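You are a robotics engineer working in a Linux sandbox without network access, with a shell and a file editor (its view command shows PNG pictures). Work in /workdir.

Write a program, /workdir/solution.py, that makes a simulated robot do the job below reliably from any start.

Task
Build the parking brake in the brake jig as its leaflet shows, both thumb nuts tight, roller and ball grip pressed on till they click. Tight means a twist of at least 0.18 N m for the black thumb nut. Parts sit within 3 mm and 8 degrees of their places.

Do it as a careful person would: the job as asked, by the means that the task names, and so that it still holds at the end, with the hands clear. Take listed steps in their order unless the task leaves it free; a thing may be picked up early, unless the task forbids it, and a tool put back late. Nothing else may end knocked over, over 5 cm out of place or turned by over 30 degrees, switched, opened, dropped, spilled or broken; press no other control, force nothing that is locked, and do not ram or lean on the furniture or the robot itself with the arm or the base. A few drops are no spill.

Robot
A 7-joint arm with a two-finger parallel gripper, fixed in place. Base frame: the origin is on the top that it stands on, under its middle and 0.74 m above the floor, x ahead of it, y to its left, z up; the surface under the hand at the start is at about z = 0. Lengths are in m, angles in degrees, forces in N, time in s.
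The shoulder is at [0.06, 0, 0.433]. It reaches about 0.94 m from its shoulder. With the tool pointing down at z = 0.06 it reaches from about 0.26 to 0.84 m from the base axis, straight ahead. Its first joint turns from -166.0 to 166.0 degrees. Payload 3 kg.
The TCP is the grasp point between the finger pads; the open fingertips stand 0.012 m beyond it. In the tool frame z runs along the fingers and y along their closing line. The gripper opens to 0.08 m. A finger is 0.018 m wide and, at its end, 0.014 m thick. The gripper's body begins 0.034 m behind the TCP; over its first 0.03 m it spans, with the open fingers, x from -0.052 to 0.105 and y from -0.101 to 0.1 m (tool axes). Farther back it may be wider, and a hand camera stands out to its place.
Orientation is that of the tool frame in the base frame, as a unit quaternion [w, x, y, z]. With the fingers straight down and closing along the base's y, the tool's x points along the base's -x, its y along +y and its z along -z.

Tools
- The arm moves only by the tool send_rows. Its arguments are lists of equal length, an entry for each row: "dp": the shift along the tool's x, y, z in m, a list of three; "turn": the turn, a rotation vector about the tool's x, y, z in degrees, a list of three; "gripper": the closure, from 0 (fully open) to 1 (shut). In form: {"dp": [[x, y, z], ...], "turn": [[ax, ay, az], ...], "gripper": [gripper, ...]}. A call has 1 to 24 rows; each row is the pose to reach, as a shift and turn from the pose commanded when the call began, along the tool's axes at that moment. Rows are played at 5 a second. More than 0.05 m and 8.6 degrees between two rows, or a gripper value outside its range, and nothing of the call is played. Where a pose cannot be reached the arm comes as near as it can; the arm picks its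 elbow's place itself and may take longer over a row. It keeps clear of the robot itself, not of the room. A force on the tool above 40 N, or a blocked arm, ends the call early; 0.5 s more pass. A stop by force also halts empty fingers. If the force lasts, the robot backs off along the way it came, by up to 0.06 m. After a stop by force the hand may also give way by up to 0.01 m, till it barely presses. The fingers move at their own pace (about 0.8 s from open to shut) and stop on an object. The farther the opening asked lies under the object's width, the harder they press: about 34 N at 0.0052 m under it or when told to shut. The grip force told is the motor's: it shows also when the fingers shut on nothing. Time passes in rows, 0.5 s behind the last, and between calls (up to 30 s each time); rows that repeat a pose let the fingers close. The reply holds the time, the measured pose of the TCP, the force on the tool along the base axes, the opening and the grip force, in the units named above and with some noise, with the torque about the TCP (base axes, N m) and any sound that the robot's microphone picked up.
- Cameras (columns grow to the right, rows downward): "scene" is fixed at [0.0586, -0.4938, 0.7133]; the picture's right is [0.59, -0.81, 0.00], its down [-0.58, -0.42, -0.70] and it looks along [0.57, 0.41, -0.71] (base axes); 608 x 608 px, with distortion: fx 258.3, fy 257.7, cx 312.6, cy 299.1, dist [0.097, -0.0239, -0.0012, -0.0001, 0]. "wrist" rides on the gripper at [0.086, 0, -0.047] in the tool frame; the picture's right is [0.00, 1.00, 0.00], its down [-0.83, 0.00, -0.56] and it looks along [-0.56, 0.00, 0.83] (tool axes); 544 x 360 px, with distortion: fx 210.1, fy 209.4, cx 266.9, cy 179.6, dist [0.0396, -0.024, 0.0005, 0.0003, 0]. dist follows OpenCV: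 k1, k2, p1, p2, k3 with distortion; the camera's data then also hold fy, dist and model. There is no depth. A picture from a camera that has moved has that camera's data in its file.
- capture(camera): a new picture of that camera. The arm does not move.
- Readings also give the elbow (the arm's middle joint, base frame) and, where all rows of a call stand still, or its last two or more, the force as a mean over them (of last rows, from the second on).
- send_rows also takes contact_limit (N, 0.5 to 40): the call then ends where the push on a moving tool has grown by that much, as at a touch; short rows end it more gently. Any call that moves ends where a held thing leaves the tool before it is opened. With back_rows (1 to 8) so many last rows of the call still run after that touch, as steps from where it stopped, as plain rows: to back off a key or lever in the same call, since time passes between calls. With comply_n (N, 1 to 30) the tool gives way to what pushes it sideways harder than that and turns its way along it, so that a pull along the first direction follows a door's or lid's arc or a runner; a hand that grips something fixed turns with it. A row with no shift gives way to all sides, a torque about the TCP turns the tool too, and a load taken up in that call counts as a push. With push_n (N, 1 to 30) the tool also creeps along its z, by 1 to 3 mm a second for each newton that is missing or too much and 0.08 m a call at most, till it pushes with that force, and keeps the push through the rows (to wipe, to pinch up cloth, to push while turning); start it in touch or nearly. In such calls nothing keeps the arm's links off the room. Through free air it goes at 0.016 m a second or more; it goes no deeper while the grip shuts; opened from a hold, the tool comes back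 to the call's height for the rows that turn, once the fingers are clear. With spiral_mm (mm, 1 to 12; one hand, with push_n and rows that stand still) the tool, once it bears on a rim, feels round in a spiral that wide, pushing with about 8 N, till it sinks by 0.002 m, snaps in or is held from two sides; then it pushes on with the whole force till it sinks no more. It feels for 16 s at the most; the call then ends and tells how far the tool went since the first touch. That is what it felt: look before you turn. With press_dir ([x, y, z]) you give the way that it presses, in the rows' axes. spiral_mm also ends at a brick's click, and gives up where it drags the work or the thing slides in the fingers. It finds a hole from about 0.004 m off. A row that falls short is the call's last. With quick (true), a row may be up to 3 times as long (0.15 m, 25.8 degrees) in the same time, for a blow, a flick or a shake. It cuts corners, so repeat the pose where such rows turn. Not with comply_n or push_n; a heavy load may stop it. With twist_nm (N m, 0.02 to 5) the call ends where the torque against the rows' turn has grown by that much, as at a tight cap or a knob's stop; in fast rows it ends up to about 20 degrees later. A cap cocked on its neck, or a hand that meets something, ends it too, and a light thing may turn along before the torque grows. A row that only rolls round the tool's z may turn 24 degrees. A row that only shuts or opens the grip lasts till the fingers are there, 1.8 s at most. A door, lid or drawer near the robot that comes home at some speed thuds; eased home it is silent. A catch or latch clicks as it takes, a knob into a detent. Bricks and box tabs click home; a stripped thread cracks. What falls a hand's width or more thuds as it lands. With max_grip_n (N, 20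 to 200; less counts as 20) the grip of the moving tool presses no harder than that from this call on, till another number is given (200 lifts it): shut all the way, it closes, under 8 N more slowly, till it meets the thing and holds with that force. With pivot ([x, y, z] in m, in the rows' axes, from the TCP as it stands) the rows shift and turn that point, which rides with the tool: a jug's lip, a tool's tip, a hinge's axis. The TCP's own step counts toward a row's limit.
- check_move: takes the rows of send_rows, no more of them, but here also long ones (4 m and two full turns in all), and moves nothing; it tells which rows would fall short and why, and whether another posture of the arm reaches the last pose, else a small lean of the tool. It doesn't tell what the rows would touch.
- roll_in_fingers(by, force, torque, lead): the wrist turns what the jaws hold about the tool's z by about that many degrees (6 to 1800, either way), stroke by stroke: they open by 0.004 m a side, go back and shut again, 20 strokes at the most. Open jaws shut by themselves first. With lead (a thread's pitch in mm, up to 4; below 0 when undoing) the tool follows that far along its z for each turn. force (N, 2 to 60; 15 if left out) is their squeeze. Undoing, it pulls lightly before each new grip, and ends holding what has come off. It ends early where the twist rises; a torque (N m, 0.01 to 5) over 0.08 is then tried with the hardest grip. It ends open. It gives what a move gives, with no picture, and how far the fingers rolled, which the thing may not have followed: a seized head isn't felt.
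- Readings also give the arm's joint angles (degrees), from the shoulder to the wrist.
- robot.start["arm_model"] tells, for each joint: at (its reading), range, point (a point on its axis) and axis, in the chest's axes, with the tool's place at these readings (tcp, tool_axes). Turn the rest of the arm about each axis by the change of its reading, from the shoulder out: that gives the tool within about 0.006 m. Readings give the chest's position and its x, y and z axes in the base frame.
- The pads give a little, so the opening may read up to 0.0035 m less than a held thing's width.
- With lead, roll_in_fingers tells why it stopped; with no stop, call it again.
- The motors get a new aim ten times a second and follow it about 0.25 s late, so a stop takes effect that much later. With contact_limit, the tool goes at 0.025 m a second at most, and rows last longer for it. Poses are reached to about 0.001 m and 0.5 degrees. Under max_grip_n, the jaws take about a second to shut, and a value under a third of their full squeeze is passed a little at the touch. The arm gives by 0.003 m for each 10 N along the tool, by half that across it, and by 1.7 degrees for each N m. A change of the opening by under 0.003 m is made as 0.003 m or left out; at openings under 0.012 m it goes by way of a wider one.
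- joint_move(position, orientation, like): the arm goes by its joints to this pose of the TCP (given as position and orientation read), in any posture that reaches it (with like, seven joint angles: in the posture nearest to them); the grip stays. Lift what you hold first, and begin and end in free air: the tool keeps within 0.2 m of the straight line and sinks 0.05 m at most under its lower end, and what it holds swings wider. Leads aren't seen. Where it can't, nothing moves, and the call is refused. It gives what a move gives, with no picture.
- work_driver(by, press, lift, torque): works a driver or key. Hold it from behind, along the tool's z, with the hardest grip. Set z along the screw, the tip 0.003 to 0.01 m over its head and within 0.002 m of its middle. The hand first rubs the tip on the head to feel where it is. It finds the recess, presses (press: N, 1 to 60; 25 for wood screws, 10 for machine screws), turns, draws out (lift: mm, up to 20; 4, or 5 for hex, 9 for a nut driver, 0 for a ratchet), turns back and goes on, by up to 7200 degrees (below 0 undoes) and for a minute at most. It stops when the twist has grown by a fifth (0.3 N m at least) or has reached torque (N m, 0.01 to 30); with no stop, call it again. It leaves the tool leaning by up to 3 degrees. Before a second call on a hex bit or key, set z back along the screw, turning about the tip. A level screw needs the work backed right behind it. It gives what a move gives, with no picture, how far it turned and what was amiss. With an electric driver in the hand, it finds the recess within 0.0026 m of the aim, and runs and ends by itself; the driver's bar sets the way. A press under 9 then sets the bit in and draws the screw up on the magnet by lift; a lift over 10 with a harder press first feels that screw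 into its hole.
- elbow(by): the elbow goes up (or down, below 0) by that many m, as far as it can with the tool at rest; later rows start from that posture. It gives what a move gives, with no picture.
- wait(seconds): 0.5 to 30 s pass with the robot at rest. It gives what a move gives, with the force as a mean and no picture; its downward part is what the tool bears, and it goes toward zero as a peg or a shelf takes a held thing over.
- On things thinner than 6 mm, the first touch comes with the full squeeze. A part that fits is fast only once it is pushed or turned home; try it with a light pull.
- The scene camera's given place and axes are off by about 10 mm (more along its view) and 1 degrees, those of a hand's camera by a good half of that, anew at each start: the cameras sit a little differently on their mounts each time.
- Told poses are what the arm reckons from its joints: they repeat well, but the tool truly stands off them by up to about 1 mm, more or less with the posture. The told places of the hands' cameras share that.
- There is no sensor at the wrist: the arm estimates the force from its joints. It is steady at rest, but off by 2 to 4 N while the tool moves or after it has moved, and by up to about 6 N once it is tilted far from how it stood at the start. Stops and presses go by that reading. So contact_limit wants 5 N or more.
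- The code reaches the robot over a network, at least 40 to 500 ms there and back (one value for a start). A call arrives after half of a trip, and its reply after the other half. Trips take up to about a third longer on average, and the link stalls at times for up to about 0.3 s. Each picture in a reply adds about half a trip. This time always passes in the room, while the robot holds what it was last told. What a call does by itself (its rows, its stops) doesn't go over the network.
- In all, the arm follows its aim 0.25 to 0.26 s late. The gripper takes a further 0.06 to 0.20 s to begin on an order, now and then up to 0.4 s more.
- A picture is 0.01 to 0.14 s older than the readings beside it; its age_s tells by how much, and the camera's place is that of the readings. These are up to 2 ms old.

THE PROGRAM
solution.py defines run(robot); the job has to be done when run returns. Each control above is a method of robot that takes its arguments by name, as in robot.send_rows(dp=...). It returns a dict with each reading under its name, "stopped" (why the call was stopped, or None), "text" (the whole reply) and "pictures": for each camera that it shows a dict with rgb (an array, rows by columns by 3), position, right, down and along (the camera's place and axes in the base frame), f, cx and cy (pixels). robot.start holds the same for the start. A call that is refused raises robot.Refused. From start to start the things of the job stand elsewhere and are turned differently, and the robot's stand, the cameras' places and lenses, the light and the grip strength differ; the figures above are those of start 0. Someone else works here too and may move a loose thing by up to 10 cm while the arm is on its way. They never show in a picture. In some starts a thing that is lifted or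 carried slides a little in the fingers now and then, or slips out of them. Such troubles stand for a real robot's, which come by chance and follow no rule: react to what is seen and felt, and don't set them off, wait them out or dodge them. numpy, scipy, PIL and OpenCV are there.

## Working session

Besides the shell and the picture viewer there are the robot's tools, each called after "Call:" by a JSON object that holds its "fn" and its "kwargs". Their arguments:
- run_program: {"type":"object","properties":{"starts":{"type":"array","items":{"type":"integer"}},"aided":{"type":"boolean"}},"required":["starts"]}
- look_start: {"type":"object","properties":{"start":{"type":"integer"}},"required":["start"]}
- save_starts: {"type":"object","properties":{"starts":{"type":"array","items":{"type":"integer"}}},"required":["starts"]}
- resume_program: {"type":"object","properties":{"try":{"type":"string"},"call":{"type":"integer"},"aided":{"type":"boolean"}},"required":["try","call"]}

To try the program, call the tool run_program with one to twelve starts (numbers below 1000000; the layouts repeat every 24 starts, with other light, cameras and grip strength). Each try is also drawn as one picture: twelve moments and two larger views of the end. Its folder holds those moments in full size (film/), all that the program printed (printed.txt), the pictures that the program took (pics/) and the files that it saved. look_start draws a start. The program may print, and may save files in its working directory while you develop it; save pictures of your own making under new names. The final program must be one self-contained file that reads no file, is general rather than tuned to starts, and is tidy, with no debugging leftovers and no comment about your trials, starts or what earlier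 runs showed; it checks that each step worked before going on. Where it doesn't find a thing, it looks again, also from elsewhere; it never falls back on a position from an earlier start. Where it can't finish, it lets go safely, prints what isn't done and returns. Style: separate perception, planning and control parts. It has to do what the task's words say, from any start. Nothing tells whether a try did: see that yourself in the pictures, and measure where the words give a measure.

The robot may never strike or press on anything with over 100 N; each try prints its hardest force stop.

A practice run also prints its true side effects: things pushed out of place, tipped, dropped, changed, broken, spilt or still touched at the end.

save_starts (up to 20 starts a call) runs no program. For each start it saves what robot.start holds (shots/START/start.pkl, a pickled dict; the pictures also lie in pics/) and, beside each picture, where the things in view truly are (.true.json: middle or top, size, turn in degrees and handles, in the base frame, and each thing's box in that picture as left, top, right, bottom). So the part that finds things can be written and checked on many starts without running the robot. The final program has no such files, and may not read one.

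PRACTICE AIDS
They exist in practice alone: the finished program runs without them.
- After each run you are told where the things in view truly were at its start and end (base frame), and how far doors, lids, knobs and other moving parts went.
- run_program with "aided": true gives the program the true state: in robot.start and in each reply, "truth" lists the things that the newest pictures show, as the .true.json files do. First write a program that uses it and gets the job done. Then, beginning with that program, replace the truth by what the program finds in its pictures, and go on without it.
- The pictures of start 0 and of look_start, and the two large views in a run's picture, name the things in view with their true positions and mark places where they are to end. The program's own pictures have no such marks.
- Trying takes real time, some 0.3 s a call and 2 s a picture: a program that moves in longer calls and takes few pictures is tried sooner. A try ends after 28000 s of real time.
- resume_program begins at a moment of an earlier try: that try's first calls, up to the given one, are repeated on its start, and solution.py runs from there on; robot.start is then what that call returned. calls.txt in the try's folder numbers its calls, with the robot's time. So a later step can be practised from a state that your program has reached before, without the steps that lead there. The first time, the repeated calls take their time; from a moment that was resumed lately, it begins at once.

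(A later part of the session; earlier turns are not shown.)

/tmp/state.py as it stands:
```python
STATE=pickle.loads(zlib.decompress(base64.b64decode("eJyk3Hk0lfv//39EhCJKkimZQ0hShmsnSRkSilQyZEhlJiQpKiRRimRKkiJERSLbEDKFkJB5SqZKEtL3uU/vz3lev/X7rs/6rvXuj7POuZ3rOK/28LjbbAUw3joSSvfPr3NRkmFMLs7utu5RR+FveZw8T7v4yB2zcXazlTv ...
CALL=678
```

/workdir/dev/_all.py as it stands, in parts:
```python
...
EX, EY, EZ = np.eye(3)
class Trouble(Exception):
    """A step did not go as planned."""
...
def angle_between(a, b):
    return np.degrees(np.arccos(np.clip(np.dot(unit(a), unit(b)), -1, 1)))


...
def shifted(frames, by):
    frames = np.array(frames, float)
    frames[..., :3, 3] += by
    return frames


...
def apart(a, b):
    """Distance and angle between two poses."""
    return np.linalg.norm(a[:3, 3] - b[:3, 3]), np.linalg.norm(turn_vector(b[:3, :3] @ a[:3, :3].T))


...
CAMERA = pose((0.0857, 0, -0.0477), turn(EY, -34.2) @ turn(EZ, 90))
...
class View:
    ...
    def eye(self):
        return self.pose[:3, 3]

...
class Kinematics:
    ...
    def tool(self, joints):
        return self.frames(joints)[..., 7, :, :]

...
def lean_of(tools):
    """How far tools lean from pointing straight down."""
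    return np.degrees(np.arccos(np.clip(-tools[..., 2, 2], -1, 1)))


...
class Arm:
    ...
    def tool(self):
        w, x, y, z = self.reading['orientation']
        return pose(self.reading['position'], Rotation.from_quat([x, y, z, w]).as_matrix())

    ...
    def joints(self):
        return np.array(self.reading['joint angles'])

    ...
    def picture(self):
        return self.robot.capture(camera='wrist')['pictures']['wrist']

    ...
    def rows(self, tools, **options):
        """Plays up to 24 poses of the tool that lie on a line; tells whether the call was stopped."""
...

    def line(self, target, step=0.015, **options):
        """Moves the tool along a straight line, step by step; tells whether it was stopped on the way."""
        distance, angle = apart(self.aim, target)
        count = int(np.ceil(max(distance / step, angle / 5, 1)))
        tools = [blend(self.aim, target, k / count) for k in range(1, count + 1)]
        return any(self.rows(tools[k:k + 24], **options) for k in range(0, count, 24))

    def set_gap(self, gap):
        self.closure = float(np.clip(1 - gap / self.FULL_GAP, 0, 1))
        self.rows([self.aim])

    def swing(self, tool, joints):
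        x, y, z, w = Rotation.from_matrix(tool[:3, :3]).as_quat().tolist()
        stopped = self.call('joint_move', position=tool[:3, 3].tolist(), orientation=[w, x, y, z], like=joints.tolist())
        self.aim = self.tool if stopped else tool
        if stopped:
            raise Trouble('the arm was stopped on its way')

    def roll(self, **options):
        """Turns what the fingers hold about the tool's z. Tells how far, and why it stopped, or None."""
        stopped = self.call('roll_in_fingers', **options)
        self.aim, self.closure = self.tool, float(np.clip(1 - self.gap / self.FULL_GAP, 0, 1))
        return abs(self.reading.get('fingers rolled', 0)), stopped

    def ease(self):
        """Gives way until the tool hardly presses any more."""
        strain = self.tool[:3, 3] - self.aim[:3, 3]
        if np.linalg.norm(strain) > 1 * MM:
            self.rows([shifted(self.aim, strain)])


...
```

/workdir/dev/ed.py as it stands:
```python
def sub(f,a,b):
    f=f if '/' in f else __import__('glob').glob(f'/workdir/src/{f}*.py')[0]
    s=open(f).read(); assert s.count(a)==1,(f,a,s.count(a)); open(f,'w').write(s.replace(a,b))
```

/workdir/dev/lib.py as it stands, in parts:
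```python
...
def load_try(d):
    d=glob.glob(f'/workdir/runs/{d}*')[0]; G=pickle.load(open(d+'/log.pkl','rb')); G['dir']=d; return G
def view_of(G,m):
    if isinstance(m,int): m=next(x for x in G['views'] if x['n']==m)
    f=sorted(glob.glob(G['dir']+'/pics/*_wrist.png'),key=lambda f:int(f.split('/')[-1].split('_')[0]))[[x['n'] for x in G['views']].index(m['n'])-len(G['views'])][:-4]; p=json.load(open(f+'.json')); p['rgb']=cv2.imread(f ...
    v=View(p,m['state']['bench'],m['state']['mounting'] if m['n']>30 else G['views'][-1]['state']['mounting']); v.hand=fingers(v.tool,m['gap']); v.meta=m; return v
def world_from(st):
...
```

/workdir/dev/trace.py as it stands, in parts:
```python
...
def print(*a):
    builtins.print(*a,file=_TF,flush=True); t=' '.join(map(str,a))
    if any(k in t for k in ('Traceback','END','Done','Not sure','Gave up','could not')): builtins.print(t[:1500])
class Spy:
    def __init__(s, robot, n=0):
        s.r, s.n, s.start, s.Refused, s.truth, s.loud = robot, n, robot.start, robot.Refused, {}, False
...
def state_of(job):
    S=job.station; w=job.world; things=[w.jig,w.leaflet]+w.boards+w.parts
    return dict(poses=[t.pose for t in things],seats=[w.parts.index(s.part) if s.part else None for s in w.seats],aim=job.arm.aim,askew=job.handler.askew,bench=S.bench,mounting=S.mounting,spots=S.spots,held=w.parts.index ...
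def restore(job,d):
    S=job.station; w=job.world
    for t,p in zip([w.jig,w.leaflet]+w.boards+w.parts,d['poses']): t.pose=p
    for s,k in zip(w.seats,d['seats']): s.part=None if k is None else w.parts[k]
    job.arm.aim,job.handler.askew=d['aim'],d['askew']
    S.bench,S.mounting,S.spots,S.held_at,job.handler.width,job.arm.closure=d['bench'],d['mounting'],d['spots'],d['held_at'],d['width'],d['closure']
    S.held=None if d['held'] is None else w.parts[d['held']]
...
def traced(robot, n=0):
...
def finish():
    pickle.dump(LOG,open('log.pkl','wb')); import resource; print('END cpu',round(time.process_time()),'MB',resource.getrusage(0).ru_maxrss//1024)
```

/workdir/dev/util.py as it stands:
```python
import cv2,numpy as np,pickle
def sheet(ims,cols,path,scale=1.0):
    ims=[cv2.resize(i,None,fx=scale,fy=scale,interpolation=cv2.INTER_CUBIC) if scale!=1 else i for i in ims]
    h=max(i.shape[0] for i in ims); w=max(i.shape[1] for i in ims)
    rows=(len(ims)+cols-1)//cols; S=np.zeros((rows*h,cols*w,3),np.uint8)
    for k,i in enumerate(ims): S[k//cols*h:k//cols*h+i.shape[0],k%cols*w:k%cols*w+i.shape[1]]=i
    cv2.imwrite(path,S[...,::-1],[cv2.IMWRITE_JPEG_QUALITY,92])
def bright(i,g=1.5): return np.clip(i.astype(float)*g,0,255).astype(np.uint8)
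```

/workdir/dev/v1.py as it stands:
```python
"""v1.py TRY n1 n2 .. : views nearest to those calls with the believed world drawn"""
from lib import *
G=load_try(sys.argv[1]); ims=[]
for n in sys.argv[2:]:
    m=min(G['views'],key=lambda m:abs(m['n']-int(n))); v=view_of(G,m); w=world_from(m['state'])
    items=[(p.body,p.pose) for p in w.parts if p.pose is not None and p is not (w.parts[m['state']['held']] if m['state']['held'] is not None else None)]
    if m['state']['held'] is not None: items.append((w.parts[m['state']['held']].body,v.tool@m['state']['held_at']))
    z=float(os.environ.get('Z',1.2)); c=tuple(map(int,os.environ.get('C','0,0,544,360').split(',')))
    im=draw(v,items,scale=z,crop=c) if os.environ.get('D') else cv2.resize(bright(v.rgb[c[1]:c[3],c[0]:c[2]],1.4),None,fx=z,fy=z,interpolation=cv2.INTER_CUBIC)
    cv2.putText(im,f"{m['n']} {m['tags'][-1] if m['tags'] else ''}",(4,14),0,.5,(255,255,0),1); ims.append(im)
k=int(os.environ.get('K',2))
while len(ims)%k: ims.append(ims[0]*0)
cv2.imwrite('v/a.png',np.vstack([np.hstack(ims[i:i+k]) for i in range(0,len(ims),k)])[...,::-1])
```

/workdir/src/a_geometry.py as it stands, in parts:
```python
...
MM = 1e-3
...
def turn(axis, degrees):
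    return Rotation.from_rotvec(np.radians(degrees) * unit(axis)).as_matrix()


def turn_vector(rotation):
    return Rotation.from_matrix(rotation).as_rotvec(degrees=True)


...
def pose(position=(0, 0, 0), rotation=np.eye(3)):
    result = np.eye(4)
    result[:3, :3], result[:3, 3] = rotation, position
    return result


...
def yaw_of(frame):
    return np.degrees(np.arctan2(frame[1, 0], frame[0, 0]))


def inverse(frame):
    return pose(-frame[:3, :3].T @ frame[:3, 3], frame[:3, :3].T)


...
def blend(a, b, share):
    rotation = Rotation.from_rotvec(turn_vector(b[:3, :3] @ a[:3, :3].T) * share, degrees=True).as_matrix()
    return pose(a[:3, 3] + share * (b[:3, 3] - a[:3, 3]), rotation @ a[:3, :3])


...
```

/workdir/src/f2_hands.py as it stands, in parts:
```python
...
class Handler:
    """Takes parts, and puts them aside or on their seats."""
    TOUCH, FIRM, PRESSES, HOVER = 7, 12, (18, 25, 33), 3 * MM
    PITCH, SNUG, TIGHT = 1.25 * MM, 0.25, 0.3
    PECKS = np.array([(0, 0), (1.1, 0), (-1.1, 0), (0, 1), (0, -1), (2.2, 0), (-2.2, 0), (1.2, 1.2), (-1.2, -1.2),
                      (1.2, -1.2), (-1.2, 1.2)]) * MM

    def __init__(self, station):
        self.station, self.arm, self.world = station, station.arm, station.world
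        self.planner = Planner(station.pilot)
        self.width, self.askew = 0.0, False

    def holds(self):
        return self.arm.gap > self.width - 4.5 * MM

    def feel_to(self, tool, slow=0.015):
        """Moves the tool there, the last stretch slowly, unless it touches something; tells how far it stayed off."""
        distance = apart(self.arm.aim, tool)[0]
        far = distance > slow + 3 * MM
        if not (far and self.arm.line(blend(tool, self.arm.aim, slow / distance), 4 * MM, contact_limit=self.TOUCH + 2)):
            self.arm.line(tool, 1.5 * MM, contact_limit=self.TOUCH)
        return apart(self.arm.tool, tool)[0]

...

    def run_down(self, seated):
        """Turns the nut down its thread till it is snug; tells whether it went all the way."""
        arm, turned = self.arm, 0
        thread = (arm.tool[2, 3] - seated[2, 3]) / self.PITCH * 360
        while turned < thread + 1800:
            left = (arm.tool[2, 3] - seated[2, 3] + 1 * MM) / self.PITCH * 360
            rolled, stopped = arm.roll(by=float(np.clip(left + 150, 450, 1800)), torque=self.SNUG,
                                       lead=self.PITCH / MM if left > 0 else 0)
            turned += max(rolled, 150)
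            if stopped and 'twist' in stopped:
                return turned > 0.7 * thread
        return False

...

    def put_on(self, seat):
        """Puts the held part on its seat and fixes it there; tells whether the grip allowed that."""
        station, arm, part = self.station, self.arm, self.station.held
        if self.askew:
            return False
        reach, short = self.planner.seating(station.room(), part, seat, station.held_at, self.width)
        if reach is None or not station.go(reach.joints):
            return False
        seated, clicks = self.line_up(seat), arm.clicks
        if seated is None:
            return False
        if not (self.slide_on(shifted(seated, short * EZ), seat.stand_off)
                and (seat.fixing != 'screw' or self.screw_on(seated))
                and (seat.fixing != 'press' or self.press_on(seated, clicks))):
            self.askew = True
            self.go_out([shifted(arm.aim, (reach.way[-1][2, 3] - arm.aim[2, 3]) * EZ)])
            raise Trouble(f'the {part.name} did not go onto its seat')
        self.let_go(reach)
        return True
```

```bash
cd /workdir/dev; sed -n 205,224p ../runs/023_start127/trace.txt | cut -c1-300; C=150,120,400,360 Z=2 K=3 python3 v1.py 023_start127 777 780 805 810 840 843
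```

```text
    #668 send_rows {'contact_limit': 7} p[283.1 261.9  60.3] F[-1.7  0.3  1.6] M[ 0.03 -0.14  0.05] gap40.6 turn: [200.0, -220.0] / stopped in row 15: touch's line, as far along as the tool got
    slide_on True off [ 0.13 -0.01 -0.51] F[-1.7  0.3  1.6]
      view off [0.05 0.16 0.65] rv[-0.1  -0.2   0.08] mount[-0.48  0.86]0.8 lever[-0.43  0.37]0.5 shoe [-0.11 -0.19]-0.4
      sits cover True share 0.76 shown 2.7 [ 0.25  0.25 -0.59] rv[ 0.6 -0.  -0.2]
    built cover [ 0.15  0.2  -0.  ] rv[ 0.  -0.  -0.3] err[ 0.8  -0.07 -0.15] tilt 0/0
#678 t1197 cpu146 build_in thumb nut
    saw thumb nut score 0.75/0.42 [-97. 197.   7.] err[ 0.38 -0.05 -0.35] tilt 0/0
  #688 t1215 cpu147 take thumb nut thumb nut
    grip lean 0 ways 1 1 w 25.6 cost 0.3 q[ 41.  42.   1. 119.  -2.  19.  26.]
    sight [ 0.21  0.1  -0.01] err[ 0.59  0.06 -0.36] tilt 0/0
    #699 in hand share 0.31 moved [-0.01 -0.15 -1.01] rv[ 0. -0.  0.] gap 25.0
  #699 t1236 cpu147 put_on thumb nut
    #703 in hand share 0.36 moved [-0.01  0.    0.01] rv[ 0. -0. -0.] gap 25.0
      view off [-0.21  0.27  0.58] rv[-0.02 -0.09  0.09] mount[-0.76  0.87]0.9 lever[-0.12  0.44]0.6 shoe [-0.01  0.02]-0.6
    #706 in hand share 0.34 moved [-0.01  0.04  0.05] rv[ 0. -0. -0.] gap 25.0
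      view off [-0.25  0.17  0.08] rv[ 0.02 -0.1   0.03] mount[-0.96  0.89]1.1 lever[0.11 0.24]0.4 shoe [0.14 0.05]-0.7
    #708 send_rows {'contact_limit': 7} p[290.4 288.6  76. ] F[-0.3 -1.3  2.6] M[ 0.07 -0.18  0.12] gap25.0 turn: [220.0, -220.0] / stopped in row 7: touch's line, as far along as the tool got
    slide_on True off [-0.11 -0.1   6.9 ] F[-0.3 -1.3  2.6]
  #708 t1247 cpu148 screw_on 
    #709 roll_in_fingers {'by': 1800.0, 'torque': 0.25, 'lead': 1.25} p[290.4 287.6  72.4] F[-0.4 -0.4  0.4] M[ 0.16 -0.26 -0.04] gap39.4 mean force: [-0.39, -0.57, 0.05] / fingers rolled: 1100.0 / strokes: 7
```

View /workdir/dev/v/a.png

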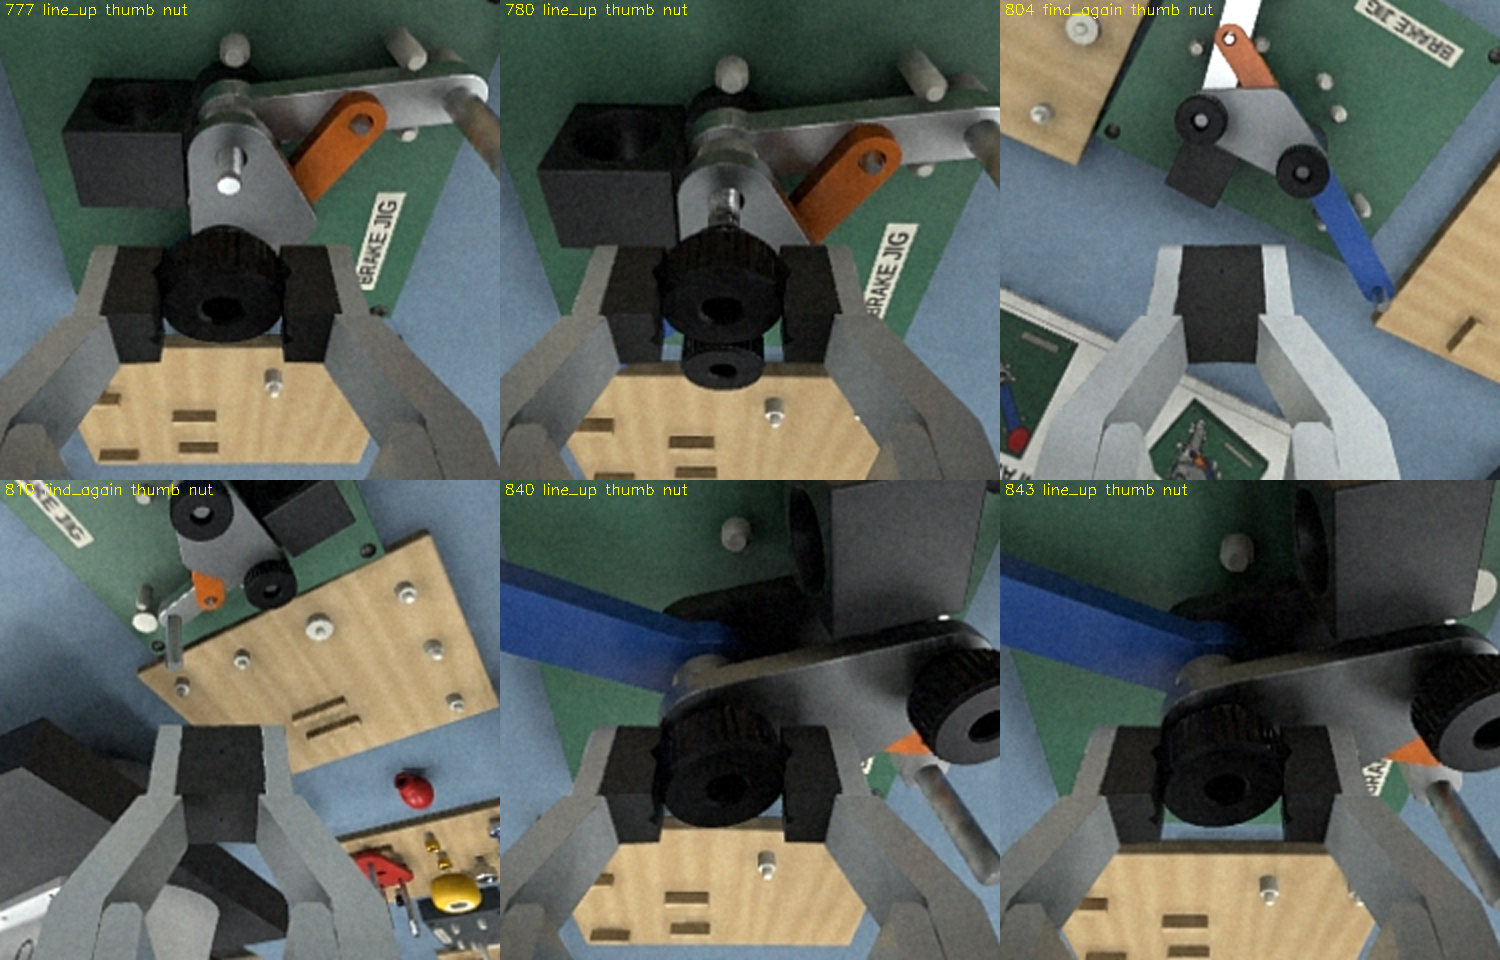

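```bash
cd /workdir/dev; cat > t52.py <<'E'
from lib import *
for r in sorted(glob.glob('/workdir/runs/02[123]_*')):
    r=r.split('/')[-1]
    try: G=load_try(r)
    except Exception as e: continue
    C=G['calls']; print(r)
    for i,c in enumerate(C):
        if c['name']=='roll_in_fingers' and c['r'].get('strokes'):
            if C[i-1]['name']!='roll_in_fingers':
                p0=np.array(C[i-1]['r']['position']); w,x,y,z=C[i-1]['r']['orientation']; R0=Rotation.from_quat([x,y,z,w]).as_matrix()
                print('  start q',np.round(C[i-1]['r']['joint angles']),'lean',round(float(angle_between(R0[:,2],-EZ)),1),end=' ')
                print()
            r_=c['r']; w,x,y,z=r_['orientation']; R=Rotation.from_quat([x,y,z,w]).as_matrix()
            print('     ',c['n'],(np.array(r_['position'])-p0)*1000,'lean',round(float(angle_between(R[:,2],-EZ)),1),'rolled',r_.get('fingers rolled'),r_.get('strokes'),'dt',round(r_['time']-C[i-1]['r']['time']),'q7',r_['joint angles'][6],(r_['stopped'] or '')[:12])
E
OMP_NUM_THREADS=1 python3 t52.py > /tmp/o; grep -c . /tmp/o; sed -n '/023_start119/,$p' /tmp/o
```

```text
127
023_start119
  start q [ 38.  33.   1. 140.  -4.   7. -41.] lean 0.2 
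      753 [-0.1 -0.6 -4.4] lean 0.8 rolled 1090.0 7 dt 65 q7 109.0 
      754 [-0.2  0.2 -7.8] lean 0.5 rolled 900.0 6 dt 62 q7 109.0 
      755 [ 0.4 -0.3 -8.7] lean 0.5 rolled 212.0 4 dt 36 q7 12.9 the twist at
      756 [ 0.7 -0.2 -8.8] lean 0.4 rolled 2.0 2 dt 13 q7 18.1 the twist at
  start q [ 34.  36.   1. 132.  -3.  12. -40.] lean 0.2 
      794 [-1.3 -0.8 -3.9] lean 0.7 rolled 1090.0 7 dt 64 q7 114.9 
      795 [-1.  -1.5 -6.4] lean 1.0 rolled 900.0 6 dt 62 q7 116.5 
      796 [-0.2 -1.8 -6.7] lean 1.0 rolled 210.0 4 dt 36 q7 6.2 the twist at
      797 [ 0.  -1.5 -6.5] lean 0.9 rolled 2.0 2 dt 13 q7 13.4 the twist at
023_start127
  start q [ 51.  28.  -0. 155.  -4.  -4. -41.] lean 0.0 
      709 [ 0.  -1.  -3.6] lean 0.6 rolled 1100.0 7 dt 64 q7 102.8 
      710 [ 0.8 -1.9 -7. ] lean 0.7 rolled 900.0 6 dt 61 q7 101.6 
      711 [ 0.5 -1.4 -7.3] lean 0.3 rolled 184.0 5 dt 43 q7 -3.8 the twist at
      712 [ 0.3 -0.9 -7.2] lean 0.2 rolled 2.0 2 dt 13 q7 1.0 the twist at
  start q [ 48.  28.  -5. 162. -12. -10. -36.] lean 0.5 
      783 [-2.3  0.9 -2. ] lean 0.8 rolled 1123.0 7 dt 65 q7 103.8 
      784 [-1.7 -0.4 -4.3] lean 0.7 rolled 778.0 7 dt 66 q7 -7.8 
      785 [ 0.9  0.8 -3.6] lean 0.5 rolled 289.0 3 dt 32 q7 22.1 the grip shu
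023_start129
  start q [ 51.  28.  -0. 155.  -1.  -4. -45.] lean 0.2 
      874 [ 0.3 -0.1 -2.7] lean 0.4 rolled 1100.0 7 dt 63 q7 99.9 
      875 [ 0.7  0.  -4.9] lean 0.7 rolled 900.0 6 dt 60 q7 99.3 
      876 [ 1.  -0.4 -5.2] lean 0.9 rolled 159.0 3 dt 26 q7 76.6 the twist at
      877 [ 2.  -0.2 -5.1] lean 0.6 rolled 183.0 3 dt 29 q7 42.4 the twist at
  start q [ 47.  28.  -3. 162.  -9. -10. -38.] lean 0.2 
      914 [-0.1 -0.6 -2.6] lean 0.4 rolled 1120.0 7 dt 64 q7 99.3 
      915 [-0.7 -0.8 -4.9] lean 0.6 rolled 914.0 6 dt 63 q7 78.0 
      916 [-1.  -1.1 -2.9] lean 0.6 rolled 259.0 6 dt 48 q7 54.6 the twist at
      917 [-0.3 -1.2 -3. ] lean 0.2 rolled 59.0 2 dt 17 q7 57.5 the twist at
023_start130
  start q [ -6.  26.  -1. 164.  -3. -10. -46.] lean 0.2 
      898 [ 0.2 -0.5 -3.2] lean 0.7 rolled 1123.0 7 dt 63 q7 99.8 
      899 [-0.1 -1.5 -6.3] lean 0.5 rolled 915.0 6 dt 61 q7 105.5 
      900 [ 1.  -0.5 -2.9] lean 0.7 rolled 613.0 5 dt 53 q7 -1.8 
      901 [ 1.1  1.2 -2.2] lean 0.3 rolled 890.0 6 dt 63 q7 93.5 
      902 [ 1.6 -1.7 -2.4] lean 0.2 rolled 319.0 4 dt 43 q7 65.7 the twist at
      903 [ 1.7 -2.4 -2.2] lean 0.1 rolled 29.0 2 dt 15 q7 82.5 the twist at
  start q [ -7.  28. -13. 167. -23. -16. -54.] lean 0.3 
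      1008 [ 0.9  1.9 -2.5] lean 0.6 rolled 1140.0 7 dt 64 q7 111.9 
      1009 [-1.   0.7 -6. ] lean 0.8 rolled 900.0 6 dt 61 q7 112.4 
      1010 [-0.4  1.8 -6.1] lean 0.7 rolled 136.0 4 dt 34 q7 58.0 the twist at
      1011 [-0.2  1.9 -5.6] lean 0.7 rolled 28.0 2 dt 15 q7 38.9 the twist at
```

```bash
cd /workdir/dev; cat ../src/d1_kinematics.py; cat res.py e8.py; python3 - <<'E'
import pickle,glob
d=pickle.load(open(glob.glob('/workdir/shots/*/start.pkl')[0],'rb'))
for j in d['arm_model']['joints'] if 'joints' in d['arm_model'] else d['arm_model']: print(j)
E
python3 - <<'E'
import pickle
L=pickle.load(open('/workdir/runs/023_start127/log.pkl','rb'))
for c in L['calls']:
    if c['n'] in (784,): print(c['r']['text'])
E
```

```text
# ======================================================================================================================
# Planning: the arm's kinematics
# ======================================================================================================================

class Kinematics:
    """The seven-joint arm. Joint angles are those of the readings."""
    LINKS = ((0, 0.0, 0), (0, 0, -90), (0, 0.316, 90), (0.0825, 0, 90), (-0.0825, 0.384, -90), (0, 0, 90),
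             (0.088, 0, 90))
    SIGNS = np.array([1, 1, 1, -1, 1, -1, 1])
    ZEROS = np.array([0, 0, 0, 0, 0, 180, 45])
    TOOL = flat_pose(0, 0, 0.2072, 135)
    POSTURE_WEIGHTS = np.array([0.05, 0, 0.8, 0, 0.6, 0, 0.02])
    # Spheres (link, x, y, z, radius) round the elbow, the forearm and the wrist.
    SPHERES = np.array([
        (3, 0, 0, 0.05, 0.06), (3, 0, 0, -0.05, 0.06), (3, -0.08, 0.08, 0, 0.06), (4, 0, 0, -0.23, 0.058),
        (4, 0, 0.045, -0.18, 0.045), (4, 0, 0.08, -0.12, 0.035), (4, 0, 0.085, -0.06, 0.038), (4, 0, 0.08, 0, 0.052),
        (4, 0, 0.03, 0, 0.052), (5, 0, 0, 0.005, 0.052), (5, 0.088, 0.04, 0, 0.048), (5, 0.088, -0.015, 0, 0.048),
        (6, 0, 0, 0.075, 0.046), (6, 0.035, 0.035, 0.083, 0.026), (6, 0.05, 0.05, 0.083, 0.022)])

    def __init__(self, start):
        model = start['arm_model']
        self.shoulder = np.array(start['chest position']) + model['point'][0]
        self.low, self.high = np.array(model['range']).T

    def frames(self, joints):
        """The frames of the seven links and of the tool, for one or many sets of joint angles."""
        angles = np.radians(np.asarray(joints) * self.SIGNS + self.ZEROS)
        frame, frames = pose(self.shoulder), []
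        for k, (reach, rise, twist) in enumerate(self.LINKS):
            spin = np.zeros(angles.shape[:-1] + (4, 4))
            spin[..., 0, 0] = spin[..., 1, 1] = np.cos(angles[..., k])
            spin[..., 1, 0] = np.sin(angles[..., k])
            spin[..., 0, 1] = -spin[..., 1, 0]
            spin[..., 2, 2], spin[..., 3, 3], spin[..., 2, 3] = 1, 1, rise
            c, s = np.cos(np.radians(twist)), np.sin(np.radians(twist))
            frame = frame @ np.array([[1, 0, 0, reach], [0, c, -s, 0], [0, s, c, 0], [0, 0, 0, 1]]) @ spin
            frames.append(frame)
        return np.stack(frames + [frame @ self.TOOL], -3)

    def tool(self, joints):
        return self.frames(joints)[..., 7, :, :]

    def spheres(self, joints):
        frames = self.frames(joints)[..., self.SPHERES[:, 0].astype(int), :, :]
        return np.einsum('...ij,...j->...i', frames[..., :3, :3], self.SPHERES[:, 1:4]) + frames[..., :3, 3]

    def awkwardness(self, joints):
        """How far postures are from an upright elbow and a straight wrist, and how near to a joint's end."""
        room = np.minimum(joints - self.low, self.high - joints)
        cost = (np.sum(self.POSTURE_WEIGHTS * (joints / 60) ** 2, -1) + np.sum(np.maximum(0, 1 - room / 14) ** 2, -1) * 1.5
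                + np.maximum(0, 1 - joints[..., 3] / 50) ** 2 * 4)
        return np.where(room.min(-1) > 2.5, cost, np.inf)

    def is_easy(self, joints, fold=161):
        """Whether the arm is neither folded up nor twisted."""
        return (joints[..., 3] < fold) & (np.abs(joints[..., 2]) < 45) & (np.abs(joints[..., 4]) < 95)

    def solve(self, tools, wrists):
        """For each tool pose and each of its angles of the last joint, the four postures (not numbers if none)."""
        def spun(axis, angles):
            return Rotation.from_rotvec(np.nan_to_num(angles).reshape(-1, 1) * axis).as_matrix().reshape(angles.shape + (3, 3))

        def times(rotations, vectors):
            return np.einsum('...ij,...j->...i', rotations, vectors)

        upper, fore = -0.0825 - 0.316j, -0.0825 + 0.384j
        q7 = np.radians(wrists + self.ZEROS[6])[..., None]
        sixth = (tools[:, :3, :3] @ self.TOOL[:3, :3].T)[:, None, None] @ spun(-EZ, q7) @ turn(EX, -90)
        flange = tools[:, :3, 3] - self.TOOL[2, 3] * tools[:, :3, 2]
        back = times(sixth.swapaxes(-1, -2), (self.shoulder - flange)[:, None, None]) + 0.088 * EX
        with np.errstate(invalid='ignore'):
            bend = np.arccos((abs(upper) ** 2 + abs(fore) ** 2 - np.sum(back ** 2, -1)) / (2 * abs(upper * fore)))
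            q4 = bend + np.angle(upper) - np.angle(fore)
            chord = upper * np.exp(-1j * q4) - fore
            rise = np.arcsin(chord.imag / np.hypot(back[..., 0], back[..., 1]))
        q6 = np.concatenate([rise, np.pi - rise], -1) - np.arctan2(back[..., 1], back[..., 0])
        back = times(spun(EZ, q6), back) * np.sign(chord.real)[..., None]
        q5 = np.arctan2(back[..., 2], back[..., 0])
        third = sixth @ spun(-EZ, q6) @ spun(-EY, q5) @ spun(-EZ, q4) @ turn(EX, -90)
        q1, q3 = np.arctan2(third[..., 1, 2], third[..., 0, 2]), np.arctan2(third[..., 2, 1], -third[..., 2, 0])
        q2 = np.arccos(np.clip(third[..., 2, 2], -1, 1))
        angles = np.concatenate([np.stack(np.broadcast_arrays(q1 + half, sign * q2, q3 + half, q4, q5, q6, q7), -1)
                                 for half, sign in ((0, 1), (np.pi, -1))], -2)
        joints, middle = (np.degrees(angles) - self.ZEROS) * self.SIGNS, (self.low + self.high) / 2
        return ((joints - middle + 180) % 360 - 180 + middle).reshape(len(tools), -1, 7)

    def solve_near(self, tool, joints, spread):
        """The easy posture for a tool pose that is nearest to the joint angles, or None."""
        postures = self.solve(tool[None], joints[6] + np.linspace(-spread, spread, 41)[None])[0]
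        costs = np.nan_to_num(np.sum((postures - joints) ** 2, 1), nan=np.inf) / (30 * spread) + self.awkwardness(postures)
        return postures[costs.argmin()] if costs.min() < np.inf else None
"""res.py TRY CALL main.py : solution.py that goes on from a saved state"""
import sys,pickle,base64,zlib,glob,subprocess
t,n,main=sys.argv[1:4]; G=pickle.load(open(f'/workdir/runs/{t}/log.pkl','rb')); st=G['states'][int(n)]
blob=base64.b64encode(zlib.compress(pickle.dumps(st))).decode()
open('/tmp/state.py','w').write(f'\nSTATE=pickle.loads(zlib.decompress(base64.b64decode("{blob}")))\nCALL={n}\n')
subprocess.run(['/workdir/dev/mk.sh','dev/trace.py','/tmp/state.py',main])
_run=run
def run(robot):
    global Job
    job,spy=traced(robot,CALL); restore(job,STATE); keep=Job; Job=lambda r: job
    job.station.take_stock=lambda: True; f=job.build_in; job.build_in=lambda seat: seat.part or f(seat); job.home=np.array([35.2,-11,1.4,143.9,.4,47.2,36.4])
    try: _run(robot)
    except Exception:
        import traceback; print(traceback.format_exc()[-1500:])
    Job=keep; LOG['states'][spy.n]=state_of(job); print('END',spy.n,'t',job.arm.reading['time']); finish()
at
range
point
axis
slides
tcp
tool_axes
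time: 1680.5
position: [0.2884, 0.2313, 0.0718]
orientation: [0.003, -0.407, 0.914, -0.005]
force: [0.2, -1.7, 0.7]
mean force: [0.35, -1.58, 0.77]
moment: [0.34, -0.1, 0.07]
finger_gap: 0.0389
gripper_force: 0.0
joint angles: [46.4, 28.6, 1.3, 161.6, 7.4, -10.3, -7.8]
elbow: [0.2129, 0.1631, 0.671]
chest position: [0.0, -0.0001, 0.4331]
chest axes: [[1.0, 0.0, 0.0], [0.0, 1.0, 0.0], [0.0, 0.0, 1.0]]
fingers rolled: 778.0
strokes: 7
```

```bash
cd /workdir/dev; python3 - <<'E'
from ed import sub
sub('e1', """        way, gone = (frame[:3, 3] - start[:3, 3] for frame in (tools[-1], self.tool))
""", """        way, gone = (np.r_[step[:3, 3], turn_vector(step[:3, :3]) * MM] for step in (steps[-1], inverse(start) @ self.tool))
""")
sub('c1', """    def __init__(self, picture, bench, mounting=np.eye(4)):
        self.rgb, self.bench = picture['rgb'], bench
        axes = Rotation.from_matrix(np.c_[picture['right'], picture['down'], picture['along']]).as_matrix()
        self.told = pose(picture['position'], axes)
        self.pose, self.tool = self.told @ mounting, self.told @ inverse(CAMERA)
""", """    def __init__(self, picture, bench, mounting=np.eye(4), camera=CAMERA):
        self.rgb, self.bench, self.told = picture['rgb'], bench, told_pose(picture)
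        self.pose, self.tool = self.told @ mounting, self.told @ inverse(camera)
""")
sub('c1', '''class View:
    """One picture with its camera."""
''', '''def told_pose(picture):
    axes = Rotation.from_matrix(np.c_[picture['right'], picture['down'], picture['along']]).as_matrix()
    return pose(picture['position'], axes)


class View:
    """One picture with its camera. camera is the told camera's pose in the tool, and mounting the true one's in that."""
''')
sub('f1', """        self.bench, self.mounting, self.spots = None, np.eye(4), None
""", """        self.bench, self.camera, self.mounting, self.pictures, self.spots = None, CAMERA, np.eye(4), 0, None
""")
sub('f1', """        view = View(picture, self.bench, self.mounting)
""", """        self.pictures += 1
        self.camera = blend(self.camera, inverse(self.arm.tool) @ told_pose(picture), 1 / self.pictures)
        view = View(picture, self.bench, self.mounting, self.camera)
""")
E
sed -i 's/mounting=S.mounting,spots=S.spots/mounting=S.mounting,camera=S.camera,spots=S.spots/; s/^    S.held=None if d\[.held.\] is None.*/&\n    S.camera,S.pictures=d.get("camera",CAMERA),100/' trace.py
sed -i "s/else G\['views'\]\[-1\]\['state'\]\['mounting'\]); v.hand/else G['views'][-1]['state']['mounting'],m['state'].get('camera',CAMERA)); v.hand/" lib.py
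grep -n "def blend" -A8 ../src/a_geometry.py; grep -n "def turn_vector" -A5 ../src/a_geometry.py
cat > e9.py <<'E'
def run(robot):
    job,spy=traced(robot,CALL); restore(job,STATE); arm=job.arm; p0=arm.tool[:3,3]; P=builtins.print
    def rep(tag): 
        r=arm.reading; P(f"{tag} t{r['time']:.1f} p{(arm.tool[:3,3]-p0)*1000} yaw {yaw_of(arm.tool):.0f} lean {lean_of(arm.tool):.1f} F{arm.force} M{np.array(r['moment'])} q{arm.joints.round()[[2,4,5,6]]} gap{arm.gap*1000:.1f} {(r['stopped'] or '')[:60]} {r.get('heard') or ''}")
    P(job.station.pilot.kinematics.low, job.station.pilot.kinematics.high); rep('start')
    def twist(angle,lead,step,**o):
        n=int(np.ceil(abs(angle)/step)); s=arm.aim
        st=arm.rows([s@pose(lead*a/360*EZ,turn(EZ,a)) for a in np.linspace(0,angle,n+1)[1:]],**o)
        return turn_vector((inverse(s)@arm.aim)[:3,:3])[2],st
    total=0; stops=0
    for k in range(20):
        a,st=twist(150,1.25*MM,15,twist_nm=0.15); total+=a; rep(f'turn {total:.0f}')
        if st:
            stops+=1
            for lim in (0.15,0.25):
                b,st=twist(20,0,2,twist_nm=lim); a+=b; rep(f'  slow {b:.0f}')
        arm.set_gap(0.034); rep(' open') if stops or k<2 else 0
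        twist(-a,0,24); rep(' back') if stops or k<2 else 0
        arm.set_gap(0); rep(' shut') if stops or k<2 else 0
        if stops>=2: break
    job.station.view()
    r=arm.roll(by=300,torque=.3,force=60); rep(f'roll {r}')
    job.station.view()
    finish()
E
cd /workdir; python3 dev/res.py 023_start127 782 dev/e9.py
```

```text
96:def blend(a, b, share):
97-    rotation = Rotation.from_rotvec(turn_vector(b[:3, :3] @ a[:3, :3].T) * share, degrees=True).as_matrix()
98-    return pose(a[:3, 3] + share * (b[:3, 3] - a[:3, 3]), rotation @ a[:3, :3])
99-
100-
101-def apart(a, b):
102-    """Distance and angle between two poses."""
103-    return np.linalg.norm(a[:3, 3] - b[:3, 3]), np.linalg.norm(turn_vector(b[:3, :3] @ a[:3, :3].T))
104-
40:def turn_vector(rotation):
41-    return Rotation.from_matrix(rotation).as_rotvec(degrees=True)
42-
43-
44-def angle_between(a, b):
45-    return np.degrees(np.arccos(np.clip(np.dot(unit(a), unit(b)), -1, 1)))
```

Call:
{"fn": "resume_program", "kwargs": {"try": "023_start127", "call": 782, "aided": true}}

```text
start 127: the program ran to its end; ended at 1741 s after 25 calls; force stops 0; side effects: none; picture: runs/024_start127/film.png
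truly, at the start (base frame, m): studded brake mount middle [0.097, 0.372, 0.025], turned -25.0 degrees; flanged bronze bush middle [0.417, 0.569, 0.007], turned 111.0 degrees; white nylon collar middle [0.197, 0.147, 0.024], turned -88.0 degrees; flanged bronze bush middle [0.453, 0.484, 0.007], turned -109.0 degrees; white nylon collar middle [0.252, 0.149, 0.024], turned -88.0 degrees; long blue brake lever middle [0.336, 0.544, 0.03], turned 70.0 degrees; silver shoe arm middle [0.268, 0.374, 0.037], turned -59.0 degrees; orange toggle link middle [0.199, 0.047, 0.022], turned -88.0 degrees; grey brake cover middle [0.269, 0.05, 0.021], turned -88.0 degrees; black thumb nut middle [0.328, -0.029, 0.013], turned -175.0 degrees; black thumb nut middle [0.482, 0.377, 0.008], turned -177.0 degrees; red ball grip middle [0.309, -0.093, 0.015], turned 21.0 degrees; fluted shoe roller middle [0.327, 0.239, 0.025], turned 105.0 degrees; brake leaflet middle [0.617, 0.318, 0.133], turned -92.0 degrees; second brake kitting board middle [0.288, 0.081, 0.012], turned -88.0 degrees; blue-sealed bearing middle [0.365, -0.205, 0.022], turned -90.0 degrees
truly, at the end (base frame, m): studded brake mount middle [0.308, 0.26, 0.039], turned -91.0 degrees; long blue brake lever middle [0.312, 0.314, 0.037], turned 50.0 degrees; silver shoe arm middle [0.255, 0.227, 0.048], turned -170.0 degrees; orange toggle link middle [0.261, 0.247, 0.039], turned -119.0 degrees; grey brake cover middle [0.281, 0.261, 0.049], turned -91.0 degrees; black thumb nut middle [0.289, 0.232, 0.06], turned -144.0 degrees; black thumb nut middle [0.29, 0.288, 0.06], turned 32.0 degrees; red ball grip middle [0.309, -0.093, 0.015], turned 21.0 degrees; fluted shoe roller middle [0.017, 0.529, 0.023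], turned -28.0 degrees; second brake kitting board middle [0.288, 0.081, 0.012], turned -88.0 degrees; first brake kitting board middle [0.29, 0.515, 0.012], turned -88.0 degrees; brake leaflet middle [0.617, 0.318, 0.133], turned -92.0 degrees
 -0.21  0.  ] q[ 10. 144. -11. 118.] gap25.0  
 open t1696.3 p[ 0.3  0.3 -0.1] yaw -30 lean 1.0 F[-0.3 -1.1  0.6] M[ 0.01 -0.25  0.03] q[ 10. 144. -11. 118.] gap34.0  
 back t1697.2 p[ 1.2 -0.3  0. ] yaw -55 lean 0.9 F[-1.5 -0.8 -1. ] M[ 0.02 -0.3  -0.05] q[  4. 163. -11. 120.] gap34.0  
 shut t1698.4 p[ 0.9 -0.4 -0.1] yaw -55 lean 0.8 F[-1.9 -1.9 -1.2] M[ 0.1  -0.33 -0.02] q[  4. 163. -11. 120.] gap24.8  
turn 52 t1699.1 p[ 2.1 -1.2 -0.2] yaw -55 lean 0.7 F[-1.3 -1.7 -0.5] M[ 0.05 -0.16  0.01] q[  5. 163. -11. 120.] gap24.8  
 open t1700.1 p[ 2.1 -1.2 -0.2] yaw -55 lean 0.7 F[-0.3 -1.1 -0.6] M[ 0.05 -0.14 -0.03] q[  5. 163. -11. 120.] gap33.8  
 back t1702.1 p[ 2.6 -2.   0.6] yaw 96 lean 0.6 F[-1.4 -0.5  0. ] M[ 0.17 -0.16  0.03] q[15. 93. -8. 48.] gap33.8  
 shut t1703.1 p[ 2.  -1.   0.8] yaw 95 lean 0.7 F[-1.8 -1.   0.3] M[ 0.22 -0.18  0.04] q[16. 93. -8. 49.] gap24.4  
turn 202 t1706.0 p[2.  0.  0.8] yaw -55 lean 0.5 F[-2.7  4.4  2.5] M[ 0.14  0.04 -0.01] q[  6. 163. -12. 120.] gap24.4  
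 open t1707.0 p[ 2.3 -1.2 -0.6] yaw -55 lean 0.5 F[-0.7 -0.9 -0.2] M[ 0.15 -0.26 -0.06] q[  6. 163. -11. 119.] gap34.3  
 back t1708.9 p[ 2.1 -1.8 -0.9] yaw 95 lean 0.5 F[ 0.  -2.4 -0.7] M[ 0.22 -0.18  0.06] q[15. 92. -8. 49.] gap34.3  
 shut t1709.9 p[ 2.5 -1.4  0.2] yaw 95 lean 0.5 F[-1.2 -0.2  2.4] M[-0.06 -0.13  0.14] q[15. 90. -8. 52.] gap24.4  
turn 163 t1712.6 p[2.1 1.  0.1] yaw -50 lean 0.4 F[0.8 0.  2.3] M[ 0.09 -0.14 -0.1 ] q[  6. 162. -12. 116.] gap24.3 stopped in row 10: the torque grew by the amount asked; the  
  slow 2 t1713.7 p[ 1.4  0.7 -0.1] yaw -52 lean 0.3 F[-1.4  1.2  1.8] M[-0.16 -0.3  -0.07] q[  6. 163. -12. 117.] gap24.3 stopped in row 3: the torque grew by the amount asked; the c 
  slow 2 t1714.7 p[0.7 0.9 0.1] yaw -54 lean 0.1 F[ 0.3 -2.  -0.1] M[ 0.03 -0.19  0.09] q[  6. 164. -12. 118.] gap24.3 stopped in row 3: the torque grew by the amount asked; the c 
 open t1715.7 p[0.6 0.9 0. ] yaw -54 lean 0.1 F[-0.5 -1.7 -0.4] M[ 0.08 -0.16  0.1 ] q[  6. 164. -12. 118.] gap34.3  
 back t1716.4 p[ 0.8  0.  -0.2] yaw -55 lean 0.1 F[ 0.7 -0.8  1.4] M[0.08 0.03 0.15] q[  6. 164. -12. 118.] gap34.3  
 shut t1717.4 p[0.7 0.6 0.1] yaw -55 lean 0.1 F[-1.9  2.   1.2] M[-0.05 -0.16  0.19] q[  6. 164. -12. 118.] gap24.4  
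roll (2.0, 'the twist at the wrist rose to the torque asked for') t1740.1 p[0.4 1.1 0.1] yaw 117 lean 0.6 F[ 0.6 -1.1  0.4] M[0.21 0.01 0.12] q[ 29.  94. -16.  22.] gap38.5 the twist at the wrist rose to the torque asked for 
END cpu 5 MB 197
```

```bash
cd /workdir; cut -c1-200 runs/024_start127/printed.txt | head -40
```

```text
[-164.  -99. -164.    6. -164.  -33. -209.] [164.  99. 164. 174. 164. 179. 119.]
start t1686.4 p[0. 0. 0.] yaw 44 lean 0.8 F[-0.3 -1.6  0.4] M[ 0.16 -0.14 -0.09] q[ 24.  90. -14. 101.] gap39.8  
turn -98 t1689.8 p[0.4 0.3 0. ] yaw 10 lean 1.2 F[ 0.9 -1.8  1. ] M[ 0.15 -0.16  0.09] q[ 14. 125. -11. 100.] gap25.0 stopped in row 4: the torque grew by the amount asked; the c 
  slow 20 t1692.4 p[0.3 0.  0. ] yaw -10 lean 1.0 F[0.7 0.1 0.1] M[-0.15 -0.02 -0.04] q[ 12. 134. -11. 109.] gap25.0  
  slow 20 t1695.3 p[ 0.3  0.3 -0.1] yaw -30 lean 1.0 F[-0.2 -1.2  1.1] M[-0.03 -0.21  0.  ] q[ 10. 144. -11. 118.] gap25.0  
 open t1696.3 p[ 0.3  0.3 -0.1] yaw -30 lean 1.0 F[-0.3 -1.1  0.6] M[ 0.01 -0.25  0.03] q[ 10. 144. -11. 118.] gap34.0  
 back t1697.2 p[ 1.2 -0.3  0. ] yaw -55 lean 0.9 F[-1.5 -0.8 -1. ] M[ 0.02 -0.3  -0.05] q[  4. 163. -11. 120.] gap34.0  
 shut t1698.4 p[ 0.9 -0.4 -0.1] yaw -55 lean 0.8 F[-1.9 -1.9 -1.2] M[ 0.1  -0.33 -0.02] q[  4. 163. -11. 120.] gap24.8  
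turn 52 t1699.1 p[ 2.1 -1.2 -0.2] yaw -55 lean 0.7 F[-1.3 -1.7 -0.5] M[ 0.05 -0.16  0.01] q[  5. 163. -11. 120.] gap24.8  
 open t1700.1 p[ 2.1 -1.2 -0.2] yaw -55 lean 0.7 F[-0.3 -1.1 -0.6] M[ 0.05 -0.14 -0.03] q[  5. 163. -11. 120.] gap33.8  
 back t1702.1 p[ 2.6 -2.   0.6] yaw 96 lean 0.6 F[-1.4 -0.5  0. ] M[ 0.17 -0.16  0.03] q[15. 93. -8. 48.] gap33.8  
 shut t1703.1 p[ 2.  -1.   0.8] yaw 95 lean 0.7 F[-1.8 -1.   0.3] M[ 0.22 -0.18  0.04] q[16. 93. -8. 49.] gap24.4  
turn 202 t1706.0 p[2.  0.  0.8] yaw -55 lean 0.5 F[-2.7  4.4  2.5] M[ 0.14  0.04 -0.01] q[  6. 163. -12. 120.] gap24.4  
 open t1707.0 p[ 2.3 -1.2 -0.6] yaw -55 lean 0.5 F[-0.7 -0.9 -0.2] M[ 0.15 -0.26 -0.06] q[  6. 163. -11. 119.] gap34.3  
 back t1708.9 p[ 2.1 -1.8 -0.9] yaw 95 lean 0.5 F[ 0.  -2.4 -0.7] M[ 0.22 -0.18  0.06] q[15. 92. -8. 49.] gap34.3  
 shut t1709.9 p[ 2.5 -1.4  0.2] yaw 95 lean 0.5 F[-1.2 -0.2  2.4] M[-0.06 -0.13  0.14] q[15. 90. -8. 52.] gap24.4  
turn 163 t1712.6 p[2.1 1.  0.1] yaw -50 lean 0.4 F[0.8 0.  2.3] M[ 0.09 -0.14 -0.1 ] q[  6. 162. -12. 116.] gap24.3 stopped in row 10: the torque grew by the amount asked; the  
  slow 2 t1713.7 p[ 1.4  0.7 -0.1] yaw -52 lean 0.3 F[-1.4  1.2  1.8] M[-0.16 -0.3  -0.07] q[  6. 163. -12. 117.] gap24.3 stopped in row 3: the torque grew by the amount asked; the c 
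  slow 2 t1714.7 p[0.7 0.9 0.1] yaw -54 lean 0.1 F[ 0.3 -2.  -0.1] M[ 0.03 -0.19  0.09] q[  6. 164. -12. 118.] gap24.3 stopped in row 3: the torque grew by the amount asked; the c 
 open t1715.7 p[0.6 0.9 0. ] yaw -54 lean 0.1 F[-0.5 -1.7 -0.4] M[ 0.08 -0.16  0.1 ] q[  6. 164. -12. 118.] gap34.3  
 back t1716.4 p[ 0.8  0.  -0.2] yaw -55 lean 0.1 F[ 0.7 -0.8  1.4] M[0.08 0.03 0.15] q[  6. 164. -12. 118.] gap34.3  
 shut t1717.4 p[0.7 0.6 0.1] yaw -55 lean 0.1 F[-1.9  2.   1.2] M[-0.05 -0.16  0.19] q[  6. 164. -12. 118.] gap24.4  
roll (2.0, 'the twist at the wrist rose to the torque asked for') t1740.1 p[0.4 1.1 0.1] yaw 117 lean 0.6 F[ 0.6 -1.1  0.4] M[0.21 0.01 0.12] q[ 29.  94. -16.  22.] gap38.5 the twist at the wrist rose
END cpu 5 MB 197
```

```bash
cd /workdir/dev; python3 - <<'E'
from ed import sub
import re
sub('e1', """    def line(self, target, step=0.015, **options):
        \"\"\"Moves the tool along a straight line, step by step; tells whether it was stopped on the way.\"\"\"
        distance, angle = apart(self.aim, target)
        count = int(np.ceil(max(distance / step, angle / 5, 1)))
""", """    def line(self, target, step=0.015, swing=5, **options):
        \"\"\"Moves the tool along a straight line, step by step; tells whether it was stopped on the way.\"\"\"
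        distance, angle = apart(self.aim, target)
        count = int(np.ceil(max(distance / step, angle / swing, 1)))
""")
s=open('/workdir/src/f2_hands.py').read()
a=s.index("    def run_down(self, seated):"); b=s.index("    def put_on(self, seat):")
s=s[:a]+'''    def stroke(self, seated, sense, **options):
        """Turns a nut on (sense 1) or off (-1) by one stroke and grips it anew. The hand bears down on it meanwhile,
        which keeps the brake in the jig. Tells how far it turned, and whether the twist stopped it."""
        arm, start = self.arm, self.arm.aim

        def along_thread(angle, turned):
            height = max(start[2, 3] - sense * turned / 360 * self.PITCH, seated[2, 3] - 0.5 * MM)
            return pose((*start[:2, 3], height), seated[:3, :3] @ turn(EZ, sense * angle))

        arm.line(shifted(along_thread(self.STROKE / 2, self.STROKE), -self.BEARING * EZ), swing=8, **options)
        turned, held_up = apart(start, arm.aim)[1], 'torque' in (arm.reading['stopped'] or '')
        arm.set_gap(self.width + self.planner.OPEN)
        arm.line(along_thread(-self.STROKE / 2, turned), swing=8)
        arm.set_gap(0)
        if not self.holds():
            raise Trouble('the nut left the fingers')
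        return turned, held_up

    def run_down(self, seated, most):
        """Turns a nut on till two strokes running are held up; tells how far it turned, and whether they were."""
        turned, stops = 0, 0
        while stops < 2 and turned < most:
            angle, held_up = self.stroke(seated, 1, twist_nm=self.SNUG)
            turned, stops = turned + max(angle, 10), (stops + 1 if held_up else 0)
        return turned, stops == 2

    def tighten(self):
        """Tells whether the nut took a twist that is well over the least asked for."""
        return any('twist' in (self.arm.roll(by=300, torque=torque, force=60) or '') for torque in self.TWISTS)

    def screw_on(self, seated):
        """Screws the nut on and tightens it; where that fails, it is screwed off again. Tells whether it is tight."""
        self.arm.ease()
        thread = (self.arm.tool[2, 3] - seated[2, 3]) / self.PITCH * 360
        turned, snug = self.run_down(seated, thread + 900)
        if turned > 0.7 * thread and self.tighten():
            return True
        self.arm.set_gap(0)
        for _ in range(int(min(turned, thread) / self.STROKE) + 4):
            self.stroke(seated, -1)
        return False

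'''+s[b:]
s=s.replace("    PITCH, SNUG, TIGHT = 1.25 * MM, 0.25, 0.3\n","    PITCH, STROKE, BEARING, SNUG, TWISTS = 1.25 * MM, 120, 1.2 * MM, 0.2, (0.3, 0.3, 0.25, 0.22)\n")
s=s.replace('''till two strokes running are held up; tells how far it turned, and whether they were."""''','''till two strokes running are held up; tells how far it turned."""''').replace("        return turned, stops == 2\n","        return turned\n").replace("turned, snug = self.run_down","turned = self.run_down")
open('/workdir/src/f2_hands.py','w').write(s)
sub('e1', '''Tells how far, and why it stopped, or None."""''', '''Tells why it stopped, or None."""''')
sub('e1', "        return abs(self.reading.get('fingers rolled', 0)), stopped\n", "        return stopped\n")
E
cat > e9.py <<'E'
def run(robot):
    job,spy=traced(robot,CALL); restore(job,STATE); arm=job.arm; H=job.handler; P=builtins.print
    aim=arm.aim; p0=aim[:3,3]; arm.aim=arm.tool; arm.closure=.5
    def rep(tag): 
        r=arm.reading; P(f"{tag} t{r['time']:.0f} p{(arm.tool[:3,3]-p0)*1000} lean {lean_of(arm.tool):.1f} F{arm.force} Mz{r['moment'][2]} q{arm.joints.round()[[2,4,6]]} gap{arm.gap*1000:.1f} {(r['stopped'] or '')[:24]} {r.get('heard') or ''}".replace('  ',' '))
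    arm.line(shifted(arm.aim,.05*EZ),.004); arm.swing(shifted(aim,.04*EZ),np.array([48,28,-5,162,-12,-10,-36.]))
    seated=shifted(aim,-6.4*MM*EZ); seated[2,3]=.0687
    H.feel_to(seated); arm.set_gap(0); rep('gripped')
    line=arm.line
    def l(*a,**k):
        r=line(*a,**k)
        if k.get('twist_nm'): rep('   turn')
        return r
    arm.line=l
    for k in range(14): r=H.stroke(seated,-1)
    rep(f'off {r}')
    job.station.view()
    P(H.screw_on(seated)); rep('end')
    job.station.view()
    finish()
E
cd /workdir; python3 dev/res.py 023_start127 782 dev/e9.py
```

```text
(no output)
```

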